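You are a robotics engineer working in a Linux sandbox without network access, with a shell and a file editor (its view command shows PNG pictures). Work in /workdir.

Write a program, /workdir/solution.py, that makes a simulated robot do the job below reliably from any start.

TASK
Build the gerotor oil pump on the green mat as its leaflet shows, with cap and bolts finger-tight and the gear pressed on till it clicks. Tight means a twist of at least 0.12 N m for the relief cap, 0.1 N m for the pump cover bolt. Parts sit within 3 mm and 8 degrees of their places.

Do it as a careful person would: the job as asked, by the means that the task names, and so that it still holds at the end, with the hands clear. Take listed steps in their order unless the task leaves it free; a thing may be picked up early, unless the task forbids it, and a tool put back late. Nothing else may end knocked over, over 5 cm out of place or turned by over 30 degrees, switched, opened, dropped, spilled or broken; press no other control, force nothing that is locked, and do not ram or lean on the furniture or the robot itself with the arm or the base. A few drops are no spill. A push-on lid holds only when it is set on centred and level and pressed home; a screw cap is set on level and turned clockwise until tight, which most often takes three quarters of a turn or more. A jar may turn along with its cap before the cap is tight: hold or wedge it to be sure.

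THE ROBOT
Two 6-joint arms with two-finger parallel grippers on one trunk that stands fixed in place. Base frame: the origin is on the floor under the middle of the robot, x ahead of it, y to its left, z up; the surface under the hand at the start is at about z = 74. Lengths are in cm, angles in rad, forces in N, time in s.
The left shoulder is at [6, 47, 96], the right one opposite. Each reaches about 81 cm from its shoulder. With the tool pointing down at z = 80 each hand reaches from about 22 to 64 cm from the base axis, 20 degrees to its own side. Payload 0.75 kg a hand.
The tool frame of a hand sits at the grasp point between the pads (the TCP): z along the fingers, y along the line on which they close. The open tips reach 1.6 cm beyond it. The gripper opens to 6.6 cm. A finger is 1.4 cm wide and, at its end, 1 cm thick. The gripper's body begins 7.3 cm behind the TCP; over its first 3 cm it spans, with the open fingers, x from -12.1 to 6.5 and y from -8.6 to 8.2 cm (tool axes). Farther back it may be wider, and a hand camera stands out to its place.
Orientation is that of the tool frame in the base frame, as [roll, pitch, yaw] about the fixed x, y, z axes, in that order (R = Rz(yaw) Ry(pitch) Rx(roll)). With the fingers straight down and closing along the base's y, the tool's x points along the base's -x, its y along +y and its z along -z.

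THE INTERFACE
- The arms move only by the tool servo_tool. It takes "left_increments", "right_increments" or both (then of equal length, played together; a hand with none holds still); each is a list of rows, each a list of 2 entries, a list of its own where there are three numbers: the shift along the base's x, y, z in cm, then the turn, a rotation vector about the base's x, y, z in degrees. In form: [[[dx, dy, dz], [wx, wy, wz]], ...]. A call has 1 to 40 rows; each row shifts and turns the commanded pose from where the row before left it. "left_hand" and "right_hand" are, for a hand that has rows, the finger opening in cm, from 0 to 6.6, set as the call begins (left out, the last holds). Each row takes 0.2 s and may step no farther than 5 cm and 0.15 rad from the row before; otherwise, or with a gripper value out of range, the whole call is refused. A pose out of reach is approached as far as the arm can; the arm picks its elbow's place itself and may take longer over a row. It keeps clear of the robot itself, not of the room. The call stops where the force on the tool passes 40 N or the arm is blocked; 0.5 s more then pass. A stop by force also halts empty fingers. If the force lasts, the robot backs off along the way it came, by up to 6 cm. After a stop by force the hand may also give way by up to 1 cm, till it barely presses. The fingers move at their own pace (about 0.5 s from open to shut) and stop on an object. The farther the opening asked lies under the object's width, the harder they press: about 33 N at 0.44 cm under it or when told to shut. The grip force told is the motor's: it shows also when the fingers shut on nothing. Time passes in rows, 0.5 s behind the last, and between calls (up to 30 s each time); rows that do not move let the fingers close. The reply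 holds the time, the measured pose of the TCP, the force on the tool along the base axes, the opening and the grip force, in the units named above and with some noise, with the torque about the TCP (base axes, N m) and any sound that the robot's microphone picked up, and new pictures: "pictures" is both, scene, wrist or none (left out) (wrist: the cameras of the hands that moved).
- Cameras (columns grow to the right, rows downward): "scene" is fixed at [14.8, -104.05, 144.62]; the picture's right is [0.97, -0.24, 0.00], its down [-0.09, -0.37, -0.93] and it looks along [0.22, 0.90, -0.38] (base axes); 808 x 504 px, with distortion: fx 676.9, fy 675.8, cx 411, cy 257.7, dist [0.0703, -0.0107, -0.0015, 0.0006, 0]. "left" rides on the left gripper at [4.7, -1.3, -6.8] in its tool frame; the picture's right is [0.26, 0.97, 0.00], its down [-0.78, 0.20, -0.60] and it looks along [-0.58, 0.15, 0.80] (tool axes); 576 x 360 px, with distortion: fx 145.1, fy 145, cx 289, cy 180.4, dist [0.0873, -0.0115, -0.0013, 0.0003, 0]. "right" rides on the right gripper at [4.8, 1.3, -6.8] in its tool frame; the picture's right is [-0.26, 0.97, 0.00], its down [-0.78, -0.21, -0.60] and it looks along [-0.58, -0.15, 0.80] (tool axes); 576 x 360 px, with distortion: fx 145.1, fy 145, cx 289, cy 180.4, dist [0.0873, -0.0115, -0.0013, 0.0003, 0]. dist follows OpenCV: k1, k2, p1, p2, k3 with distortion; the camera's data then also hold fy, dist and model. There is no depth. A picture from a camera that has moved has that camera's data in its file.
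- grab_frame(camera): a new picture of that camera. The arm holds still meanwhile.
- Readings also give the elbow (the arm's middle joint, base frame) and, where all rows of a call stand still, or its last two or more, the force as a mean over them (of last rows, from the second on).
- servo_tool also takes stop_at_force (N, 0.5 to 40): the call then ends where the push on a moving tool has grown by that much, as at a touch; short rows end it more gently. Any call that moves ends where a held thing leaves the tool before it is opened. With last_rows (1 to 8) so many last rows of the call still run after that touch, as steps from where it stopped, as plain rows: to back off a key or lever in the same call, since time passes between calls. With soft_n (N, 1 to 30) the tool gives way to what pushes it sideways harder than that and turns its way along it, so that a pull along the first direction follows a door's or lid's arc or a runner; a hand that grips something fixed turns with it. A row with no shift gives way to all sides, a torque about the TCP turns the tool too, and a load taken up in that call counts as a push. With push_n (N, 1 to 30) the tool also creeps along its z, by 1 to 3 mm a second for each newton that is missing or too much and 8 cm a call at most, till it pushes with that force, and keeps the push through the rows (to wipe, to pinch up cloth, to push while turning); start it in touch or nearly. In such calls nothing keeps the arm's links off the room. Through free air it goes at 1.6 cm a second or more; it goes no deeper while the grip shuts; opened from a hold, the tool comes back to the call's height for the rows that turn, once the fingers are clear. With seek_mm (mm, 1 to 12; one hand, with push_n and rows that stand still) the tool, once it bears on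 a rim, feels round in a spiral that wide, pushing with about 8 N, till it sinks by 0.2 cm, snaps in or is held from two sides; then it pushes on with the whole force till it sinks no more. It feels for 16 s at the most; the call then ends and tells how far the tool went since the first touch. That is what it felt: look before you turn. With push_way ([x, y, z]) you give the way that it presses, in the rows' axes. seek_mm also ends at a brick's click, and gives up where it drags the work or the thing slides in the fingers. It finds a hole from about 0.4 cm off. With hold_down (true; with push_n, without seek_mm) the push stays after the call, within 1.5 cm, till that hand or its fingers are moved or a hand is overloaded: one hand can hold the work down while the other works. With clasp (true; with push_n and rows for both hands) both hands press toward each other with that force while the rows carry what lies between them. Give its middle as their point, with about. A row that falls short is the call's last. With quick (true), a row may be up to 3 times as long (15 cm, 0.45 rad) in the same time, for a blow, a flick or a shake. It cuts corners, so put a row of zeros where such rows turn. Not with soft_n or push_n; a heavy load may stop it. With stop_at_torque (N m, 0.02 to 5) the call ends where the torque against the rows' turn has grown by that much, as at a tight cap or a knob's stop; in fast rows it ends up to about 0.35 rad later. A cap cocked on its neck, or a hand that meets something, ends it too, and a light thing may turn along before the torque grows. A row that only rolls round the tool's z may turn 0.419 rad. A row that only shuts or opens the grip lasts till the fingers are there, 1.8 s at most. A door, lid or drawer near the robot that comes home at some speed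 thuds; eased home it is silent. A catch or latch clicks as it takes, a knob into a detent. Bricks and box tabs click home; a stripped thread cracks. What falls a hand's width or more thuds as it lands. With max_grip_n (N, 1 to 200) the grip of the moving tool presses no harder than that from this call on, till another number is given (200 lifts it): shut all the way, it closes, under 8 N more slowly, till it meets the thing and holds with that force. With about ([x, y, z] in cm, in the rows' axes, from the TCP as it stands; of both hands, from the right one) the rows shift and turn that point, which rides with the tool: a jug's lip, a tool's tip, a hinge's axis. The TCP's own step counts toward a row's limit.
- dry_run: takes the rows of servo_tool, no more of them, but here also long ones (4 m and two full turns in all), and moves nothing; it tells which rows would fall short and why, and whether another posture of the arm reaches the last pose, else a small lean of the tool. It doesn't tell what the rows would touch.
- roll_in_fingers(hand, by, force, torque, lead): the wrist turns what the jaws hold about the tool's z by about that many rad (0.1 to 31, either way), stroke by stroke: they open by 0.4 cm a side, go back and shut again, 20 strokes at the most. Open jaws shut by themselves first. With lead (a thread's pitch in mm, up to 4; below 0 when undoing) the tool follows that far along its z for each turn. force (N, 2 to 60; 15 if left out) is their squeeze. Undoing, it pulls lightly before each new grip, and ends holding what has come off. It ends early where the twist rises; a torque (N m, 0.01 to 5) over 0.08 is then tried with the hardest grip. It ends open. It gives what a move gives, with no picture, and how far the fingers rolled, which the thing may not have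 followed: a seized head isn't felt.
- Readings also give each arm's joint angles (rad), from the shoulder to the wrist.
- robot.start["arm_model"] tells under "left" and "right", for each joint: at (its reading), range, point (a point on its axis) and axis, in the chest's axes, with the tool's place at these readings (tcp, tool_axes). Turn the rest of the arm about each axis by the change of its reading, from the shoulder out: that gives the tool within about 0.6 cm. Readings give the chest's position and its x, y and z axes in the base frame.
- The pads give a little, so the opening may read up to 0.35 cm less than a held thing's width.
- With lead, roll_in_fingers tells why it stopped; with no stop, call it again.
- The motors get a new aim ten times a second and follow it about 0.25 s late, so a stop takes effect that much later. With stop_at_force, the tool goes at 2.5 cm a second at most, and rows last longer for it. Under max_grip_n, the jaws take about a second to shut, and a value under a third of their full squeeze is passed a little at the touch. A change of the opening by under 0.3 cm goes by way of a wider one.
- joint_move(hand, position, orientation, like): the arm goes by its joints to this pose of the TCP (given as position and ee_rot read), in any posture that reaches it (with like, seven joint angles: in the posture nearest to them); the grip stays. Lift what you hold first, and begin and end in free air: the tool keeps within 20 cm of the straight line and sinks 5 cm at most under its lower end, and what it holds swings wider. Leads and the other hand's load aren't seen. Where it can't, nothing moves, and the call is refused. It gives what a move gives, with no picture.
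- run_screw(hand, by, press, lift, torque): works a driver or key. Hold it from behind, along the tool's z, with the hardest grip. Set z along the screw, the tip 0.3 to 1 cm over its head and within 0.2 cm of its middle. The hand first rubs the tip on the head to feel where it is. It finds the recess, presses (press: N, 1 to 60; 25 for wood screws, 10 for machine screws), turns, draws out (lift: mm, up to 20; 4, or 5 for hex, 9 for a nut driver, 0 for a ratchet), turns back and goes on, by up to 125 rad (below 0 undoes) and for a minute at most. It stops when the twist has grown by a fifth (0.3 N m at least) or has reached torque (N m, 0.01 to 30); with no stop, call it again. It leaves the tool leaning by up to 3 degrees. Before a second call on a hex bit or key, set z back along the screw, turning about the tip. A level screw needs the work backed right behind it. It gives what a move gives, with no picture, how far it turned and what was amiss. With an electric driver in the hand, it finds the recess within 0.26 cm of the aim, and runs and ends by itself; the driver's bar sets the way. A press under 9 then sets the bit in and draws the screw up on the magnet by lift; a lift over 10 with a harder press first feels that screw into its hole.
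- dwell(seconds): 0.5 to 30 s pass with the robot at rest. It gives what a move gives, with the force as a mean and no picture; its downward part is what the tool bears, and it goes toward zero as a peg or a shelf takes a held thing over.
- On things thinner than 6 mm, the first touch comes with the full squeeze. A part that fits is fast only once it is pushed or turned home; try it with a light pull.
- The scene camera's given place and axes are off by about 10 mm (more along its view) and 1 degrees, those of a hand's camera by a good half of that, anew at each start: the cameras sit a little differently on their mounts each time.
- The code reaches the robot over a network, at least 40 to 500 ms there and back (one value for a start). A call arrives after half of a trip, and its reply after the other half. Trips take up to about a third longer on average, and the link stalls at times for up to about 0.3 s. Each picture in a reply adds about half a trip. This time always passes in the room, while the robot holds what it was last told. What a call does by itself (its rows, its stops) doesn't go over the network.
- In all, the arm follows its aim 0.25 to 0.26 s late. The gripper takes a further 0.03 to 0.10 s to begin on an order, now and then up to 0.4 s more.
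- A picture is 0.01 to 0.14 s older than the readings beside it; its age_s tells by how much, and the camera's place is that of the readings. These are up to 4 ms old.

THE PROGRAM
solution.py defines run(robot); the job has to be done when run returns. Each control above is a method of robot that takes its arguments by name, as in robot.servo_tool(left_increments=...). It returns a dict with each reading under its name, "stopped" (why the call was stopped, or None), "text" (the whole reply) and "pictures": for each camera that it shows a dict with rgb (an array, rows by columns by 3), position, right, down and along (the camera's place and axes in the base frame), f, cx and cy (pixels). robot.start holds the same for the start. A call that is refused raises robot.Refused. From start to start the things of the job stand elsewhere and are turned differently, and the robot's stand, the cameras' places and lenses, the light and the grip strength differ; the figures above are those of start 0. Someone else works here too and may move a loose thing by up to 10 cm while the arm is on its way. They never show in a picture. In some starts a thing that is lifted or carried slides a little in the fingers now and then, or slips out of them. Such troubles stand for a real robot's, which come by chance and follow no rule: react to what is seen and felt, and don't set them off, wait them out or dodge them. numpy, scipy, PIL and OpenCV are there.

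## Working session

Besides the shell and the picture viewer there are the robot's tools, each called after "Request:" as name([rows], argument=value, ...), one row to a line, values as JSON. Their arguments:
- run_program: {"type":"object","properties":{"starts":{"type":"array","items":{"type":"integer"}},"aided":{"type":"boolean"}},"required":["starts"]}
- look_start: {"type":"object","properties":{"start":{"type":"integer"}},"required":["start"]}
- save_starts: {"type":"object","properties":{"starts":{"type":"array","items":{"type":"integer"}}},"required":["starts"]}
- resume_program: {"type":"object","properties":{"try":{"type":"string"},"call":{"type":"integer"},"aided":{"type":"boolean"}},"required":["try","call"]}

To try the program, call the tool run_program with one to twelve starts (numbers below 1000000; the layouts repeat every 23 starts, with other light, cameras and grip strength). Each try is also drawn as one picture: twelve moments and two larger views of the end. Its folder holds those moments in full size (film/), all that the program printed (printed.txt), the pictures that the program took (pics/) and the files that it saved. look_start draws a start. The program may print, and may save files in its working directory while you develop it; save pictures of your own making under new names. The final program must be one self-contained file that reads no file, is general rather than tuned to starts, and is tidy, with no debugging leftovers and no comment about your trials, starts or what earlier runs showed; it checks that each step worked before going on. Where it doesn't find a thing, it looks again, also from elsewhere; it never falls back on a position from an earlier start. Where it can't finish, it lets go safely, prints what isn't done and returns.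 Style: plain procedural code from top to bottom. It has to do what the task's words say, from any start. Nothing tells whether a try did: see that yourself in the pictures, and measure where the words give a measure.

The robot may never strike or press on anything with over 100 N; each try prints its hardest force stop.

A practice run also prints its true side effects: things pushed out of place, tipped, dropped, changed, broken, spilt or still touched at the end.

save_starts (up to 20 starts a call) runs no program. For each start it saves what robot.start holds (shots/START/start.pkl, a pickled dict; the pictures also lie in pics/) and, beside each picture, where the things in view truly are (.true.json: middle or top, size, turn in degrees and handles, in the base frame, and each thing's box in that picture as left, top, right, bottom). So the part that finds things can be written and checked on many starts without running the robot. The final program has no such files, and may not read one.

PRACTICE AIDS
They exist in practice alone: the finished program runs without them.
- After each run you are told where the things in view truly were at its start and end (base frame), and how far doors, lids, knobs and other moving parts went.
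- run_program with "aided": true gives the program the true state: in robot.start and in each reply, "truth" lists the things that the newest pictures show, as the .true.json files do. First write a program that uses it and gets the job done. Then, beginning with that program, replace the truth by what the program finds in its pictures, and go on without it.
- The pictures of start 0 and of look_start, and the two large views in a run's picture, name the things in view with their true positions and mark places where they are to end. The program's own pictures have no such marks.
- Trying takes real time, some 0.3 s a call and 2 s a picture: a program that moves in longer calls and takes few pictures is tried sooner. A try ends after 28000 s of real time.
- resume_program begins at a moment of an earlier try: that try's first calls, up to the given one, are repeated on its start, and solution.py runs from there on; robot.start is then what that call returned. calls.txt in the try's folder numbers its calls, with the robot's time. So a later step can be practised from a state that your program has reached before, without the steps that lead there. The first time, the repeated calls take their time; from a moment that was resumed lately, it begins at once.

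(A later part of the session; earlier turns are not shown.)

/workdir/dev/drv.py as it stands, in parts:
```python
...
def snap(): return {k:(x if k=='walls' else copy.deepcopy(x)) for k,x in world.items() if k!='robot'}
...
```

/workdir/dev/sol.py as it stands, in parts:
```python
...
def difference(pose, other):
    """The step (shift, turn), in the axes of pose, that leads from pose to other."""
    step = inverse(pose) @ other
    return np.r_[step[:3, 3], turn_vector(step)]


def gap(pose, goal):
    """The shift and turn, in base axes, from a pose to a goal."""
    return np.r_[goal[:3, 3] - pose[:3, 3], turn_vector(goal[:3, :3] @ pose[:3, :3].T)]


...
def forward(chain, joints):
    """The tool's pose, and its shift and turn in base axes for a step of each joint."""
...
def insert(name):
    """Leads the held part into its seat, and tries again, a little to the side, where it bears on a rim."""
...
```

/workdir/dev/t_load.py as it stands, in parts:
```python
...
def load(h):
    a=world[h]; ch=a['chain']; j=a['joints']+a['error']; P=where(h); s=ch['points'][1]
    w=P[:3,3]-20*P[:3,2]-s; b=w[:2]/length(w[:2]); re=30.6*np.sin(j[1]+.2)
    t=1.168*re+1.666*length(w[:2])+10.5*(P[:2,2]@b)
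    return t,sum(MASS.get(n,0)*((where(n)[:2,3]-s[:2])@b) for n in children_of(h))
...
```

```bash
cd /workdir && cat > dev/mv2.py <<'E'
import sys,pickle,glob,numpy as np
sys.path.insert(0,'/workdir/dev')
from sol import *
np.set_printoptions(suppress=True,precision=2,linewidth=220)
r,k=sys.argv[1].split('_'); M=pickle.load(open(f'/workdir/runs/{r}_start{k}/moves.pkl','rb')); h=sys.argv[2]; a,b=map(int,sys.argv[3:5]); step=int(sys.argv[5]) if len(sys.argv)>5 else 1
ch=pickle.load(open(f'/workdir/runs/{r}_start{k}/snap.pkl','rb'))[0]['world'][h]['chain']
for m,n in zip(M,M[1:]):
    if a<=m[0]<=b and (m[0]-a)%step==0:
        aim,j,sag,band,_,_,_=n[3][h]; f,w,g=m[3][h][4:]; P,A=forward(ch,j)[0],forward(ch,aim)[0]; G=gap(P,A)
        print(m[0],{x[-4:]:(round(v,2) if isinstance(v,float) else v) for x,v in m[2].items()},'j',j[[1,2,5]],'aim-meas',G[:3],'tool rot',(difference(P,A)[3:]*1000).round().astype(int),'F',f,'w',w)
E
python3 dev/mv2.py 020_13 right 366 380; python3 dev/mv2.py 020_13 right 388 580 8
```

```text
366 {'hand': 3.57} j [ 0.73  1.38 -1.67] aim-meas [0.58 0.23 0.85] tool rot [-37  13   9] F [2.2, 1.5, -1.7] w 3.52
367 {'ures': 'wrist'} j [ 0.73  1.38 -1.67] aim-meas [0.57 0.23 0.84] tool rot [-36  12   8] F [2.9, 0.9, -1.1] w 3.52
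368 {} j [ 0.68  1.41 -1.67] aim-meas [0.52 0.1  1.5 ] tool rot [-50  13   6] F [15.8, 5.2, -3.1] w 3.52
369 {} j [ 0.71  1.42 -1.67] aim-meas [-0.01  0.11 -0.52] tool rot [-10  10  -2] F [4.2, 0.7, 4.5] w 3.52
370 {} j [ 0.71  1.42 -1.67] aim-meas [ 0.11  0.15 -0.42] tool rot [-16  10  -3] F [-2.0, -1.8, 3.3] w 3.52
371 {} j [ 0.71  1.42 -1.68] aim-meas [ 0.45  0.28 -0.  ] tool rot [-22  15  -2] F [-15.2, -5.8, 2.3] w 3.52
372 {} j [0.71 1.42 2.52] aim-meas [ 0.43  0.21 -0.05] tool rot [  8  22 -10] F [-11.9, -4.7, 1.5] w 3.52
373 {'hand': 0.0} j [0.71 1.41 2.54] aim-meas [-1.16 -0.38 -2.66] tool rot [-29 -31   5] F [-1.9, -0.5, 18.8] w 2.14
374 {'rque': 0.12} j [0.71 1.41 2.13] aim-meas [0. 0. 0.] tool rot [0 0 0] F [-4.3, -1.2, 1.5] w 2.11
375 {'ures': 'wrist'} j [0.71 1.42 2.14] aim-meas [ 0.   -0.03  0.02] tool rot [-1  0  5] F [-3.6, -1.0, -0.3] w 2.11
376 {} j [0.71 1.43 2.15] aim-meas [-1.32 -0.49 -2.9 ] tool rot [-51 -32   7] F [5.3, 2.1, 22.6] w 2.14
377 {} j [0.71 1.43 2.15] aim-meas [-1.32 -0.49 -2.87] tool rot [-52 -32  17] F [6.1, 2.1, 23.1] w 2.19
378 {} j [0.71 1.43 2.14] aim-meas [-1.3  -0.5  -2.83] tool rot [-52 -33  24] F [6.4, 3.1, 22.2] w 2.19
379 {'ures': 'wrist'} j [0.71 1.43 2.14] aim-meas [-1.3  -0.5  -2.81] tool rot [-53 -33  31] F [7.3, 2.9, 21.9] w 2.17
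380 {} j [0.71 1.43 2.13] aim-meas [-1.3  -0.5  -2.79] tool rot [-54 -34  32] F [8.1, 3.0, 21.4] w 2.17
388 {'ures': 'wrist'} j [0.71 1.43 2.03] aim-meas [-1.29 -0.48 -2.72] tool rot [-52 -34  41] F [-6.2, -2.6, 19.8] w 2.17
396 {'ures': 'wrist'} j [ 0.95  0.95 -0.02] aim-meas [-0.29 -0.12 -0.5 ] tool rot [-26 -27  16] F [4.2, 4.5, 3.5] w 6.55
404 {} j [ 1.1   0.71 -0.14] aim-meas [-0.17  0.22  0.13] tool rot [-23 -39  15] F [-17.0, -17.6, 1.8] w 4.16
412 {'ures': 'wrist'} j [ 1.13  0.72 -0.14] aim-meas [0.04 0.34 1.43] tool rot [-27 -54  15] F [11.6, 11.9, 0.4] w 2.55
420 {} j [ 0.74  1.48 -0.09] aim-meas [ 0.08  0.34 -0.15] tool rot [-24 -42  10] F [-7.7, -9.0, 3.1] w 2.55
428 {} j [ 0.73  1.47 -0.08] aim-meas [0.29 0.64 2.1 ] tool rot [-24 -69  13] F [-0.7, -2.7, -6.1] w 3.87
436 {'ures': 'wrist'} j [0.95 0.97 0.86] aim-meas [ 0.01  0.03 -0.23] tool rot [ -8 -30  10] F [-11.2, -12.1, 1.8] w 4.15
444 {} j [0.98 0.97 0.87] aim-meas [-0.19  0.15 -0.53] tool rot [ -6 -25  13] F [-7.3, -7.4, 5.7] w 4.14
452 {'ures': 'wrist'} j [0.98 0.96 0.87] aim-meas [0.03 0.3  1.05] tool rot [  7 -38  14] F [7.4, 8.0, -2.7] w 4.16
460 {'ures': 'wrist'} j [ 0.58  1.41 -0.27] aim-meas [ 0.08 -0.04  1.31] tool rot [-32 -62  23] F [16.4, 8.7, -3.3] w 2.58
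468 {'ures': 'wrist'} j [ 0.88  1.09 -0.06] aim-meas [-0.1 -0.2 -0.4] tool rot [-21 -24  19] F [3.8, 3.7, 3.0] w 2.58
476 {} j [ 0.94  1.05 -0.06] aim-meas [0.43 0.34 1.22] tool rot [-20 -61  18] F [-10.5, -7.8, -2.4] w 2.58
484 {'hand': 4.16} j [0.87 1.07 0.04] aim-meas [-0.41 -0.08 -0.71] tool rot [-22 -20  10] F [4.6, 3.3, 3.9] w 4.22
492 {} j [0.91 1.06 0.03] aim-meas [ 0.08  0.12 -0.2 ] tool rot [-18 -38  15] F [-10.4, -9.0, 3.3] w 4.22
500 {} j [0.94 1.06 0.03] aim-meas [0.08 0.13 0.97] tool rot [-16 -45  14] F [13.1, 12.0, -2.3] w 4.21
508 {} j [ 0.57  1.42 -0.24] aim-meas [ 0.08 -0.1   1.42] tool rot [-33 -66  20] F [15.6, 9.3, -2.5] w 2.57
516 {} j [ 0.63  1.38 -0.22] aim-meas [ 0.11  0.02 -0.09] tool rot [-26 -35  15] F [-12.5, -7.6, -1.3] w 2.57
524 {} j [ 0.68  1.4  -0.22] aim-meas [-0.26 -0.03 -0.55] tool rot [-21 -23  13] F [1.0, 0.6, 3.0] w 2.57
532 {} j [ 0.71  1.41 -0.22] aim-meas [0.25 0.14 0.77] tool rot [-30 -54  15] F [0.3, 1.2, -2.6] w 2.56
540 {'ures': 'wrist'} j [0.74 1.28 0.01] aim-meas [-0.36 -0.04 -0.6 ] tool rot [-19 -23  15] F [2.9, 4.6, 2.8] w 2.71
548 {'hand': 0.0} j [0.8  1.28 0.02] aim-meas [-0.01  0.25  0.56] tool rot [-18 -46  13] F [-0.9, -1.7, 0.2] w 1.21
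556 {'ures': 'wrist'} j [0.81 1.09 0.07] aim-meas [ 0.13 -0.06 -0.12] tool rot [-20 -39  19] F [-15.6, -9.4, -0.1] w 1.2
564 {} j [0.82 1.12 0.04] aim-meas [0.55 0.24 2.11] tool rot [-17 -75  18] F [-3.8, -2.2, -6.2] w 2.49
572 {} j [0.8  1.14 0.06] aim-meas [-0.05 -0.16 -0.43] tool rot [-18 -32  19] F [-2.5, -0.3, 3.0] w 2.71
580 {'hand': 0.0} j [0.81 1.23 2.16] aim-meas [-1.51 -0.67 -3.28] tool rot [-64 -46  20] F [12.3, 6.2, 24.6] w 1.52
```

```bash
cd /workdir; wc -l src/*.py dev/*.py; cat solution.py
```

```text
    79 src/s1_geom.py
   123 src/s2_shape.py
    92 src/s3_parts.py
   164 src/s4_fit.py
   230 src/s5_world.py
   178 src/s6_move.py
   312 src/s7_plan.py
   333 src/s8_find.py
   185 src/s9_job.py
   163 src/s9z_run.py
     8 dev/c_aim.py
     9 dev/c_aim2.py
    14 dev/c_aim3.py
    29 dev/c_all.py
    13 dev/c_all2.py
    23 dev/c_body.py
    56 dev/c_finger.py
    31 dev/c_fric.py
    24 dev/c_kin.py
    27 dev/c_shapes.py
    29 dev/calib.py
    16 dev/dbg.py
    85 dev/drv.py
    63 dev/ex.py
    15 dev/geo.py
    31 dev/lay.py
    47 dev/mock.py
    39 dev/models0.py
     7 dev/mv.py
    10 dev/mv2.py
    67 dev/p1_geom.py
   108 dev/p2_shape.py
   165 dev/p3_fit.py
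    46 dev/p4_arm.py
    17 dev/plot.py
   119 dev/probe_lib.py
    24 dev/show.py
  1876 dev/sol.py
    18 dev/sv.py
    10 dev/sv2.py
    19 dev/sv3.py
    12 dev/sv4.py
    20 dev/sv5.py
    18 dev/sv6.py
    14 dev/t1.py
    13 dev/t2.py
    17 dev/t3.py
     8 dev/t4.py
     8 dev/t5.py
    17 dev/t_force.py
    25 dev/t_load.py
    14 dev/t_post.py
     4 dev/t_post2.py
    21 dev/t_sag.py
     6 dev/t_why.py
    10 dev/t_z.py
    39 dev/tracer.py
    15 dev/view.py
  5165 total
import sys; sys.path.insert(0,'/workdir/dev')
import tracer as T
from drv import *
import sol
def tighten(h,n):
    a=world[h]; T.st(h,'at stop'); pause(h,3,pictures='wrist'); T.st(h,'rest'); q=a['joints'][5]
    def yaws(): print('      yaws',D['truth']['body']['yaw'],[(t['yaw'],t['foot_top_z']) for t in D['last']['truth'] if t['name'] in('relief cap','pump cover bolt') and length(np.array(t['centre'][:2])-where(n)[:2,3])<2])
    yaws(); press(h,19); T.st(h,'repress')
    for i in range(12):
        drive(h,[a['aim']-ROLL*.012]*3,**({'pictures':'wrist'} if i%3==2 else {})); T.st(h,'   creep %.0f'%((a['joints'][5]-q)*1000))
        if i%3==2: yaws()
    return True
sol.tighten=tighten
def run(robot): T.go(robot)
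```

```bash
cd /workdir; cat src/s1_geom.py src/s6_move.py
```

```text
import cv2
import numpy as np
from scipy.spatial import ConvexHull, cKDTree
from scipy.spatial.transform import Rotation

# ---------------------------------------------------------------- rigid motions (cm, rad)

UP = np.array([0.0, 0.0, 1.0])
LEVEL = np.eye(4)


def turn(vector):
    return Rotation.from_rotvec(np.asarray(vector, float)).as_matrix()


def turn_vector(matrix):
    return Rotation.from_matrix(matrix[:3, :3]).as_rotvec()


def frame(place=(0, 0, 0), axes=None):
    pose = np.eye(4)
    pose[:3, 3] = place
    if axes is not None:
        pose[:3, :3] = axes[:3, :3]
    return pose


def upright(x, y, z, yaw=0.0):
    return frame((x, y, z), turn(UP * yaw))


def inverse(pose):
    return frame(-pose[:3, :3].T @ pose[:3, 3], pose[:3, :3].T)


def carry(pose, points):
    return np.asarray(points, float) @ pose[:3, :3].T + pose[:3, 3]


def nudge(step):
    return frame(step[:3], turn(step[3:]))


def difference(pose, other):
    """The step (shift, turn), in the axes of pose, that leads from pose to other."""
    step = inverse(pose) @ other
    return np.r_[step[:3, 3], turn_vector(step)]


def gap(pose, goal):
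    """The shift and turn, in base axes, from a pose to a goal."""
    return np.r_[goal[:3, 3] - pose[:3, 3], turn_vector(goal[:3, :3] @ pose[:3, :3].T)]


def passed_on(pose):
    """The step of a pose, in its own axes, for each step of the frame that it is given in."""
    back = pose[:3, :3].T
    return np.block([[back, back @ np.cross(np.eye(3), pose[:3, 3]).T], [np.zeros((3, 3)), back]])


def yaw_of(pose):
    return np.arctan2(pose[1, 0] - pose[0, 1], pose[0, 0] + pose[1, 1])


def lean_of(pose):
    return np.arccos(np.clip(pose[2, 2], -1, 1))


def wrap(angle, period=2 * np.pi):
    return (angle + period / 2) % period - period / 2


def heading(angle):
    return np.array([np.cos(angle), np.sin(angle), 0.0])


def length(vector):
    return float(np.linalg.norm(vector))

# ---------------------------------------------------------------- moving an arm
# A joint follows its aim only outside a dead band. Its sag is the middle of that band, its slack the aim's place in it.

DOWN = np.diag([-1.0, 1.0, -1.0])
STIFFNESS = np.array([4300, 21000, 45000, 2000, 3700, 1900])
ROLL = np.eye(6)[5]
WIDE, WRIST, ARM = 6.6, 20.0, 60.6


def drive(hand, path, opening=None, **options):
    """Leads the joints' aim along a path, one row for each of its points."""
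    arm = world[hand]
    poses = [forward(arm["chain"], joints)[0] for joints in [arm["aim"], *path]]
    steps = [gap(pose, after).round(9) for pose, after in zip(poses, poses[1:])]
    rows = [[step[:3].tolist(), np.degrees(step[3:]).tolist()] for step in steps]
    if opening is not None:
        options[hand + "_hand"] = float(np.clip(opening, 0, WIDE))
    for first in range(0, len(rows), 40):
        reply = world["robot"].servo_tool(**{hand + "_increments": rows[first:first + 40]}, **options)
        take_readings(reply)
        world["heard"] += str(reply.get("heard") or "")
        arm["aim"] = path[min(first + 40, len(path)) - 1]
        if reply["stopped"]:
            arm["aim"] = arm["joints"]
        for name in children_of(hand):
            if arm["opening"] < 0.5 or "left the tool" in (reply["stopped"] or ""):
                note_loss(name)
                raise RuntimeError(f"the {name} slipped out of the fingers")
        if reply["stopped"]:
            break
    return reply


def pause(hand, rows=1, opening=None, **options):
    return drive(hand, [world[hand]["aim"]] * rows, opening, **options)


def slack_of(hand):
    return world[hand]["aim"] - world[hand]["joints"] - world[hand]["sag"]


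def tool_pose(tips, facing, tilt=0.0):
    """The tool with its fingertips at a point, its camera looking along a heading and its fingers tilted that way."""
    return frame(tips, turn(UP * facing) @ turn((0, -tilt, 0)) @ DOWN) @ frame(-TIP)


def facing_of(tool):
    return np.arctan2(-tool[0, 1], tool[1, 1])


def from_shoulder(hand, point):
    """How far a point lies from the shoulder, level, and along which heading."""
    x, y = point[:2] - world[hand]["chain"]["points"][1, :2]
    return np.hypot(x, y), np.arctan2(y, x)


def postures(hand, tools):
    """For any number of tool poses: how far the wrist is from the shoulder, and the rough joint angles, elbow up."""
    across, ahead = tools[..., :3, 1], tools[..., :3, 2]
    wrist = tools[..., :3, 3] - WRIST * ahead - world[hand]["chain"]["points"][1]
    stretch = np.linalg.norm(wrist, axis=-1)
    bearing, rise = np.arctan2(wrist[..., 1], wrist[..., 0]), np.arcsin(wrist[..., 2] / stretch)
    bend = np.arccos(np.minimum(stretch / ARM, 1))
    forearm = np.stack([np.cos(bend - rise) * np.cos(bearing), np.cos(bend - rise) * np.sin(bearing), np.sin(rise - bend)], -1)
    side = np.stack([-np.sin(bearing), np.cos(bearing), 0 * bearing], -1)
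    hinge = np.cross(forearm, ahead)
    return stretch, np.stack([-bearing, np.pi / 2 - 0.2 - rise - bend, 2 * bend + 0.2,
                              np.arctan2(-(side * ahead).sum(-1), (side * hinge).sum(-1)),
                              np.arccos(np.clip((forearm * ahead).sum(-1), -1, 1)),
                              np.arctan2((np.cross(hinge, ahead) * across).sum(-1), (hinge * across).sum(-1))], -1)


def joints_for(hand, goal):
    """The readings at which the tool truly stands at the goal, or None if the arm can't get there."""
    arm = world[hand]
    goal = goal @ inverse(world["pose"][hand + " play"] @ world["pose"][hand])
    joints = solve_joints(arm["chain"], goal, postures(hand, goal)[1] + [0, -0.02, 0.04, 0, 0, 0])
    if joints is None:
        return None
    joints = joints - arm["error"]
    low, high = arm["chain"]["range"].T
    return joints if (joints > low + 0.08).all() and (joints < high - 0.01).all() else None


def turn_joints(hand, change, pace=2.5, free=True, **options):
    """Turns the joints by so much, taking up their slack first. A move in free air shows where their bands end."""
    arm = world[hand]
    start, way = arm["joints"], np.sign(change) * (np.abs(change) > 1e-4)
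    first = arm["aim"] + way * np.maximum(0, 0.9 * arm["band"] - way * slack_of(hand))
    poses = [forward(arm["chain"], first + change * share)[0] for share in np.linspace(0, 1, 7)]
    steps = np.array([gap(pose, after) for pose, after in zip(poses, poses[1:])])
    count = int(6 * max(np.linalg.norm(steps[:, :3], axis=1).max() / pace, np.linalg.norm(steps[:, 3:], axis=1).max() / 0.1)) + 1
    reply = drive(hand, [first + change * row / count for row in range(int(count < 4), count + 1)], **options)
    if reply["stopped"]:
        raise RuntimeError(f"the {hand} arm was stopped: {reply['stopped']}")
    if free:
        moved, slack, band = way * (arm["joints"] - start), slack_of(hand), arm["band"]
        trust = np.clip(moved / 0.05, 0.4, 1) * (moved > 0.004)
        surprise = slack - np.clip(slack + trust * (way * band - slack), -band, band)
        if np.abs(change).max() < 0.08:
            arm["band"] = np.clip(band + way * surprise / 2, 0.85 * BAND, 1.45 * BAND)
        arm["sag"] = arm["sag"] + surprise - way * (arm["band"] - band)
    return reply


def move(hand, goal, **options):
    joints = joints_for(hand, goal)
    if joints is None:
        raise RuntimeError(f"the {hand} arm can't reach a pose")
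    return turn_joints(hand, joints - world[hand]["joints"], **options)


def miss_of(hand, goal, point=TIP):
    """The shift that a point of the tool lacks, and the turn that the tool lacks, to a goal."""
    return gap(where(hand) @ frame(point), goal @ frame(point))


def rates_at(hand, point=TIP):
    """The shift of a point of the tool, and the tool's turn, for a step of each joint."""
    pose, rates = forward(world[hand]["chain"], world[hand]["joints"] + world[hand]["error"])
    rates[:3] += np.cross(rates[3:].T, pose[:3, :3] @ point).T
    return rates


def joint_steps(hand, step, allowed, point, sticky):
    """The joints' change for a step of a point of the tool. Sticky joints are left alone where the others can do."""
    step, rates = step / allowed, rates_at(hand, point) / allowed[:, None]
    change = np.linalg.solve(rates.T @ rates + np.eye(6), rates.T @ step)
    for joint in sticky:
        others = rates * (np.arange(6) != joint)
        without = np.linalg.solve(others.T @ others + np.eye(6), others.T @ step)
        if length(others @ without - step) < 0.75:
            rates, change = others, without
    return change


def settle(hand, goal, point=TIP, tolerance=0.06, level=0.3, tries=5):
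    """Creeps up on a goal in free air until a point of the tool is within the tolerance of its place sideways.
    The shoulder, which sticks the most, always comes from above."""
    allowed = np.array([tolerance, tolerance, level, 0.022, 0.022, tolerance / 6])
    for _ in range(tries):
        miss = miss_of(hand, goal, point)
        if max(length(miss[:2]) / tolerance, np.abs(miss / allowed).max()) < 1:
            return
        change = joint_steps(hand, miss, allowed, point, (1, 2, 5, 3, 0))
        if change[1] < -1e-4:
            turn_joints(hand, change + np.array([0, -0.025, 0, 0, 0.025, 0]))
            move(hand, goal, pace=0.6)
        else:
            turn_joints(hand, 0.85 * change)


def pressure(hand):
    """With how many newtons the hand presses down, by how far its aim lies beyond the dead bands."""
    rates, slack, band = rates_at(hand)[2], slack_of(hand), world[hand]["band"]
    return -rates @ (slack - np.clip(slack, -band, band)) / (rates ** 2 / STIFFNESS).sum()


def pressing_aim(hand, force):
    """The aim at which the hand, where it stands, presses straight down with this force."""
    arm, rates = world[hand], rates_at(hand)[2]
    return arm["joints"] + arm["sag"] - force * rates / STIFFNESS - np.sign(force * rates) * arm["band"] * (np.abs(rates) > 12)


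def press(hand, force):
    return drive(hand, np.linspace(world[hand]["aim"], pressing_aim(hand, force), 3 + int(force / 4))[1:])


def lower(hand, goal, point=TIP, force=4.0):
    """Goes down to a goal in short steps, or till it presses with this force. Tells how far it stays above the goal."""
    for _ in range(20):
        miss = miss_of(hand, goal, point)
        if miss[2] > -0.12 or pressure(hand) > force:
            break
        step = np.r_[0.8 * miss[:2], max(0.75 * miss[2], -0.5), 0.5 * miss[3:5], 0.7 * miss[5]]
        change = joint_steps(hand, step, np.array([0.04, 0.04, 0.08, 0.015, 0.015, 0.01]), point, (2, 5, 3, 0))
        turn_joints(hand, change, pace=0.3, free=False)
    return -miss_of(hand, goal, point)[2]
```

```bash
cd /workdir; cat src/s9_job.py src/s9z_run.py
```

```text
# ---------------------------------------------------------------- handling a part

# The height on the body at which a part begins to enter, how far it is led in, and how far will do.
ENTRIES = {"outer rotor": (BODY_TOP, 0.55, 0.3), "inner rotor": (BODY_TOP, 1.4, 1.05), "plunger": (NECK_TOP, 0.6, 0.3),
           "spring": (NECK_TOP, 1.1, 0.5), "cap": (NECK_TOP + 0.5, 0.85, 0.3), "cover": (POCKET_FLOOR + SHAFT_TOP, 4.15, 3.75),
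           "bolt": (BODY_TOP + PLATE + 1.5, 0.8, 0.4), "gear": (POCKET_FLOOR + SHAFT_TOP, 1.9, 1.2)}


def expect(hand, name, shift):
    """Measures a thing that may have moved a little since it was last seen."""
    doubt(name, [shift, shift, 0, 0, 0, shift / 6], LEVEL)
    if name not in look(hand):
        raise RuntimeError(f"the {name} is not where it was")


def withdraw(hand, heights=(0.8, 4), pace=0.8):
    start = where(hand)
    for height in heights:
        move(hand, raised(hand, start, height), pace=pace)


def pick(hand, name, grip):
    def goal(height):
        return raised(hand, where(name) @ grip, height)
    tall = top_of(name)[2] - carry(goal(0), TIP)[2]
    call_on(hand)
    travel(hand, goal(tall + 2.5), opening_for(name))
    expect(hand, name, 0.15)
    move(hand, goal(min(tall, 1.3) + 0.6), pace=1)
    expect(hand, name, 0.03)
    settle(hand, goal(min(tall, 1.3) + 0.6), tolerance=0.1)
    if lower(hand, goal(0)) > 0.35:
        raise RuntimeError(f"the fingers met something on their way to the {name}")
    press(hand, 0)
    look(hand)
    pause(hand, 3, 0)
    width = HOLDS[kind_of(name)][1]
    if not 0.85 * width - 0.35 < world[hand]["opening"] < width + 0.45:
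        raise RuntimeError(f"the fingers did not get the {name}")
    drag = min(drags_for(hand, name, where(hand)), free_run(hand, name))
    attach(name, hand)
    pose = world["pose"][name]
    displace(name, inverse(pose) @ frame((0, -carry(pose @ grip, TIP)[1], 0)) @ pose)
    doubt(name, [0.04, 0.04, 0.02, 0.005, 0.005, 0.05], where(hand))
    look(hand)
    if drag > 0.3:
        move(hand, frame(-drag * heading(from_shoulder(hand, where(name)[:3, 3])[1])) @ where(hand), pace=0.7, free=False)
    world[hand]["sag"] = world[hand]["sag"] + 14 * MASSES.get(name, 0) * rates_at(hand, pose[:3, 3])[2] / STIFFNESS
    withdraw(hand, (0.6, 1.8, 3.2) if name in RACK_HOLES else (1.2, 3.5))


def check_hold(hand, name):
    """Measures the held part anew, as it may have slid or drooped in the fingers."""
    view = picture_by(hand)
    droop = 0.03 if name in ("body", "cover") else 0.008
    for slide in (0.12, 0.5):
        doubt(name, [0.02, 0.02, slide, droop, droop, 0.01], LEVEL)
        if measure(view, name):
            break
        doubt(name, [0.2, 0.02, 0.2, 0.01, 0.1, 0.01], where(hand))
    return view


def let_go(hand, name, parent, pose):
    """Opens the fingers and draws back. The part is taken to come to rest at a pose on the parent."""
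    press(hand, 0)
    if parent is None:
        stand(name, pose, (0.3, 0.1), 0.002 + 0.05 * lying(pose))
    else:
        set_node(name, parent, pose, [0.04, 0.04, 0.15, 0.01, 0.01, 0.06])
    pause(hand, 3, world[hand]["opening"] + 1.3)
    withdraw(hand)


def put(hand, name, place):
    def goal(height):
        return raised(hand, place @ inverse(world["pose"][name]), height)
    travel(hand, goal(2))
    measure_all(check_hold(hand, name))
    if lower(hand, goal(-0.3)) > 0.9:
        raise RuntimeError(f"the {name} met something as it was set down")
    let_go(hand, name, None, frame((*where(name)[:2, 3], place[2, 3]), place))
    look(hand)


def set_down(hand, name):
    """Puts a held part on the best free place that the hand can reach with the grip that it has."""
    places, costs = free_places(name)
    index = best_place(hand, name, inverse(world["pose"][name]), places, costs)[1]
    if index is None:
        raise RuntimeError(f"there is no room to set the {name} down")
    put(hand, name, places[index])


def shift(name, plan):
    _, hand, grip, place = plan
    if hand is None:
        raise RuntimeError(f"there is no way to move the {name}")
    pick(hand, name, grip)
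    put(hand, name, place)


def place_body():
    """Sees to it that the body stands on the mat where the main hand can work on it from straight above."""
    bother = 1.5
    for _ in range(9):
        inspect("body")
        _, site, in_the_way = best_site(world["main"], bother)
        plan = None if in_the_way or length(gap(site, where("body"))) < 0.01 else best_shift("body")
        if plan and plan[1]:
            site = plan[3]
        in_the_way = in_the_way or hemmed_in(site)
        if in_the_way:
            inspect(in_the_way[0])
            shift(in_the_way[0], best_shift(in_the_way[0], pump_at(site)))
        elif plan:
            shift("body", plan)
            bother += 1
        else:
            return
    raise RuntimeError("the body could not be brought within reach")


def fetch(name):
    """Gets a part into the main hand, by way of a nearer place on the mat where that makes it easier to fit."""
    hand = world["main"]
    for _ in range(4):
        if world["parent"][name] is None:
            inspect(name)
        grips = grips_of(name, where(name))
        cost, index = best_grip(hand, name, grips, fitting_costs(name, grips))
        plan = best_shift(name) if cost > 2.5 else (np.inf, None, None, None)
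        if index is not None and cost < plan[0] + 0.5:
            return pick(hand, name, grips[index])
        shift(name, plan)
    raise RuntimeError(f"the {name} could not be brought within reach")


def choose_seat(hand, name):
    """The way to turn the held part on the body that suits the arm and leaves the body in the camera's sight."""
    seats, (entry, depth, _) = seats_of(name), ENTRIES[kind_of(name)]
    tools = where("body") @ frame(UP * (entry - depth + 0.3 - SEATS[name][2])) @ seats @ inverse(world["pose"][name])
    outward = where("body")[:3, :3] @ (*SEATS[name][:2], 0) / 5
    boxes = np.delete(gripper_boxes(opening_for(name)), [0, 4], axis=0)
    index = best_of(hand, tools, 0.3 + 0.3 * tools[:, :3, 0] @ outward, boxes, obstacles())[1]
    if index is None:
        raise RuntimeError(f"the {name} is held in a way in which it can't be fitted")
    return seats[index]


def insert(name):
    """Leads the held part into its seat, and tries again, a little to the side, where it bears on a rim."""
    hand, (entry, depth, enough) = world["main"], ENTRIES[kind_of(name)]
    chosen, offset, height = choose_seat(hand, name), np.zeros(3), entry

    def seat():
        return min(seats_of(name), key=lambda pose: length(gap(pose, chosen)))

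    def goal(level):
        place = seat()
        if kind_of(name) == "bolt":
            holes = carry(world["pose"]["cover"], [(-EAR, 0, PLATE), (EAR, 0, PLATE)])
            place[:2, 3] += 0.7 * (holes[np.argmax(holes @ place[:3, 3])] - place[:3, 3])[:2]
        return where("body") @ frame(offset + UP * (level - place[2, 3])) @ place @ inverse(world["pose"][name])

    def foot():
        return carry(world["pose"][name], UP * shape_of(name)["bounds"][0, 2])
    travel(hand, raised(hand, goal(entry), 2))
    check_hold(hand, name)
    expect(hand, "body", 0.25)
    move(hand, goal(entry + 0.5), pace=0.8)
    for attempt in range(5):
        for _ in range(3):
            settle(hand, goal(height + 0.4), foot())
            expect(hand, "body", 0.02)
            if length(miss_of(hand, goal(height), foot())[:2]) < 0.07:
                break
        height = entry - depth + lower(hand, goal(entry - depth), foot())
        if entry - height > enough:
            return seat()
        move(hand, goal(height + 0.6), pace=0.5)
        check_hold(hand, name)
        doubt("body", [0.1, 0.1, 0, 0, 0, 0.02])
        offset = 0.08 * np.sqrt(attempt) * heading(2.4 * attempt)
    raise RuntimeError(f"the {name} did not go in")
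# ---------------------------------------------------------------- the steps of the leaflet

PITCH, FLAT = 0.125, np.pi / 3
# How far above its seat a part stands before it is screwed or pressed home.
PROUD = {"cap": 0.65, "bolt": 0.8, "gear": 0.3}


def shows_seated(view, name):
    if not measure(view, "body"):
        return False
    if name == "plunger":
        return paint_share(view, name, view["back"] @ relate(view["hand"], name)[0]) > 0.2
    found, pose = measure_turned(view, name), world["pose"][name]
    height = pose[2, 3] - SEATS[name][2]
    return found and -0.3 < height < 0.3 + 1.5 * PROUD.get(kind_of(name), 0) and lean_of(pose) < 0.12


def check_seated(name):
    """Tells whether the part is seen in its seat, from where the hand is or from elsewhere."""
    for turned in (None, 0.0, 1.2, -1.2):
        doubt("body", [0.2, 0.2, 0, 0, 0, 0.04])
        view = picture_by(world["main"]) if turned is None else view_of(top_of(name), 11, turned)
        if view is not None and shows_seated(view, name):
            return True
    return False


def over_head(hand, name):
    """The tool straight over a part on the body, with the wrist's axis on the part's, the fingers on two flats,
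    and the camera above the body as far as the wrist allows."""
    pose, outward = where(name), where("body")[:3, :3] @ (*SEATS[name][:2], 0)
    bearing = from_shoulder(hand, pose[:3, 3])[1]
    facing = bearing + np.clip(wrap(np.arctan2(outward[1], outward[0]) - bearing), -1.8, 1.8) * outward.any()
    facing += wrap(yaw_of(pose) - facing, FLAT)
    return tool_pose(carry(pose, UP * HOLDS[kind_of(name)][0]), facing) @ frame((0.25, 0, 0))


def reach_down(hand, name):
    call_on(hand)
    travel(hand, raised(hand, over_head(hand, name), 3.5), opening_for(name))
    expect(hand, "body", 0.15)
    move(hand, raised(hand, over_head(hand, name), 1.8), pace=1)
    expect(hand, "body", 0.03)
    settle(hand, raised(hand, over_head(hand, name), 1.8), tolerance=0.1)
    if lower(hand, over_head(hand, name)) > 0.25:
        raise RuntimeError(f"the fingers met something on their way to the {name}")


def bear_down(hand, name, force):
    """Shuts the fingers on a part that stands on the body, and presses on it."""
    rest, width = pressing_aim(hand, 0), HOLDS[kind_of(name)][1]
    drive(hand, [rest] * 2 + list(np.linspace(rest, pressing_aim(hand, force), 6)), 0)
    if not width - 0.35 < world[hand]["opening"] < 1.16 * width:
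        raise RuntimeError(f"the fingers did not get the {name}")


def roll(hand, angle, pace, wait=0, **options):
    aim = world[hand]["aim"]
    return drive(hand, [aim] * wait + list(np.linspace(aim, aim + ROLL * angle, 2 + int(abs(angle) / pace))[1:]), **options)


def twist_of(hand, reply):
    return float(np.dot(reply[hand + "_ft_torque"], world[hand]["read"][:3, 2]))


def tighten(hand, name):
    return True


def screw_in(name):
    """Turns a cap or bolt home stroke by stroke. The hand presses down on it so that the body doesn't turn along."""
    hand, arm = world["main"], world[world["main"]]
    reach_down(hand, name)
    for _ in range(20):
        roll(hand, FLAT * np.floor((2.8 - arm["aim"][5]) / FLAT), 0.35)
        bear_down(hand, name, 16)
        start = arm["joints"][5]
        tight = roll(hand, -4 * FLAT, 0.11, stop_at_torque=0.12)["stopped"] and tighten(hand, name)
        press(hand, 0)
        height = world["pose"][name][2, 3] + (arm["joints"][5] - start) * PITCH / (2 * np.pi)
        flats = facing_of(where(hand))
        set_node(name, "body", upright(*SEATS[name][:2], height, flats - yaw_of(where("body"))), [0.02, 0.02, 0.06, 0, 0, 0.1])
        doubt(name, [0, 0, 0, 0.003, 0.003, 0])
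        roll(hand, joints_for(hand, over_head(hand, name))[5] - arm["aim"][5], 0.35, wait=3, opening=opening_for(name))
        doubt("body", [0, 0, 0, 0, 0, 0.12])
        expect(hand, "body", 0.3)
        displace(name, upright(0, 0, 0, wrap(flats - yaw_of(where(name)), FLAT)))
        if tight:
            return withdraw(hand)
        settle(hand, over_head(hand, name), tolerance=0.12, level=0.12, tries=3)
    raise RuntimeError(f"the {name} did not come tight")


def press_on(name):
    """Presses the gear down its shaft till it clicks."""
    hand = world["main"]
    reach_down(hand, name)
    bear_down(hand, name, 8)
    for force in (13, 18, 18):
        press(hand, force)
    press(hand, 0)
    pause(hand, 3, opening_for(name))
    withdraw(hand)
    if "snap" not in world["heard"]:
        raise RuntimeError(f"the {name} did not click")


def fit(name):
    """Does one step of the leaflet, from whatever state an earlier attempt at it has left."""
    if world["parent"][name] == "body" and not check_seated(name):
        stand(name, upright(*where(name)[:2, 3], MAT), (3, 1))
    if world["parent"][name] != "body":
        if world["parent"][name] != world["main"]:
            fetch(name)
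        world["heard"] = ""
        seat = insert(name)
        let_go(world["main"], name, "body", frame(UP * PROUD.get(kind_of(name), 0)) @ seat)
        if not check_seated(name):
            raise RuntimeError(f"the {name} is not seen in its seat")
    if kind_of(name) in ("cap", "bolt"):
        screw_in(name)
    if name == "gear":
        press_on(name)


def back_off(for_good=False):
    """After a mishap the hand lets go of anything that it isn't carrying and rises.
    It sets down what it carries, unless that is a part which can't stand and will be tried again."""
    hand = world["working"]
    if hand is None:
        return
    press(hand, 0)
    pause(hand, 3, None if children_of(hand) else max(2.5, world[hand]["opening"] + 0.8))
    withdraw(hand, (2, 7), 1.5)
    for name in children_of(hand):
        if for_good or can_stand(name) or hand != world["main"] or lying(where(name)):
            set_down(hand, name)


def persist(step, *arguments):
    """Tries a step till it works, a few times at most."""
    for attempt in range(7):
        try:
            if attempt:
                back_off()
            step(*arguments)
            return True
        except (RuntimeError, world["robot"].Refused) as trouble:
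            print("Trouble:", trouble)
    return False


def run(robot):
    start_world(robot)
    steps = [("finding the kit", survey), ("choosing an arm", choose_arm), ("placing the body", place_body)]
    steps += [(f"fitting the {name}", fit, name) for name in SEATS]
    while steps and persist(*steps[0][1:]):
        steps.pop(0)
    if steps:
        persist(back_off, True)
    if world["working"] is not None:
        persist(park, world["working"])
    print("Not done: " + ", ".join(step[0] for step in steps) + "." if steps else "The pump is built.")
```

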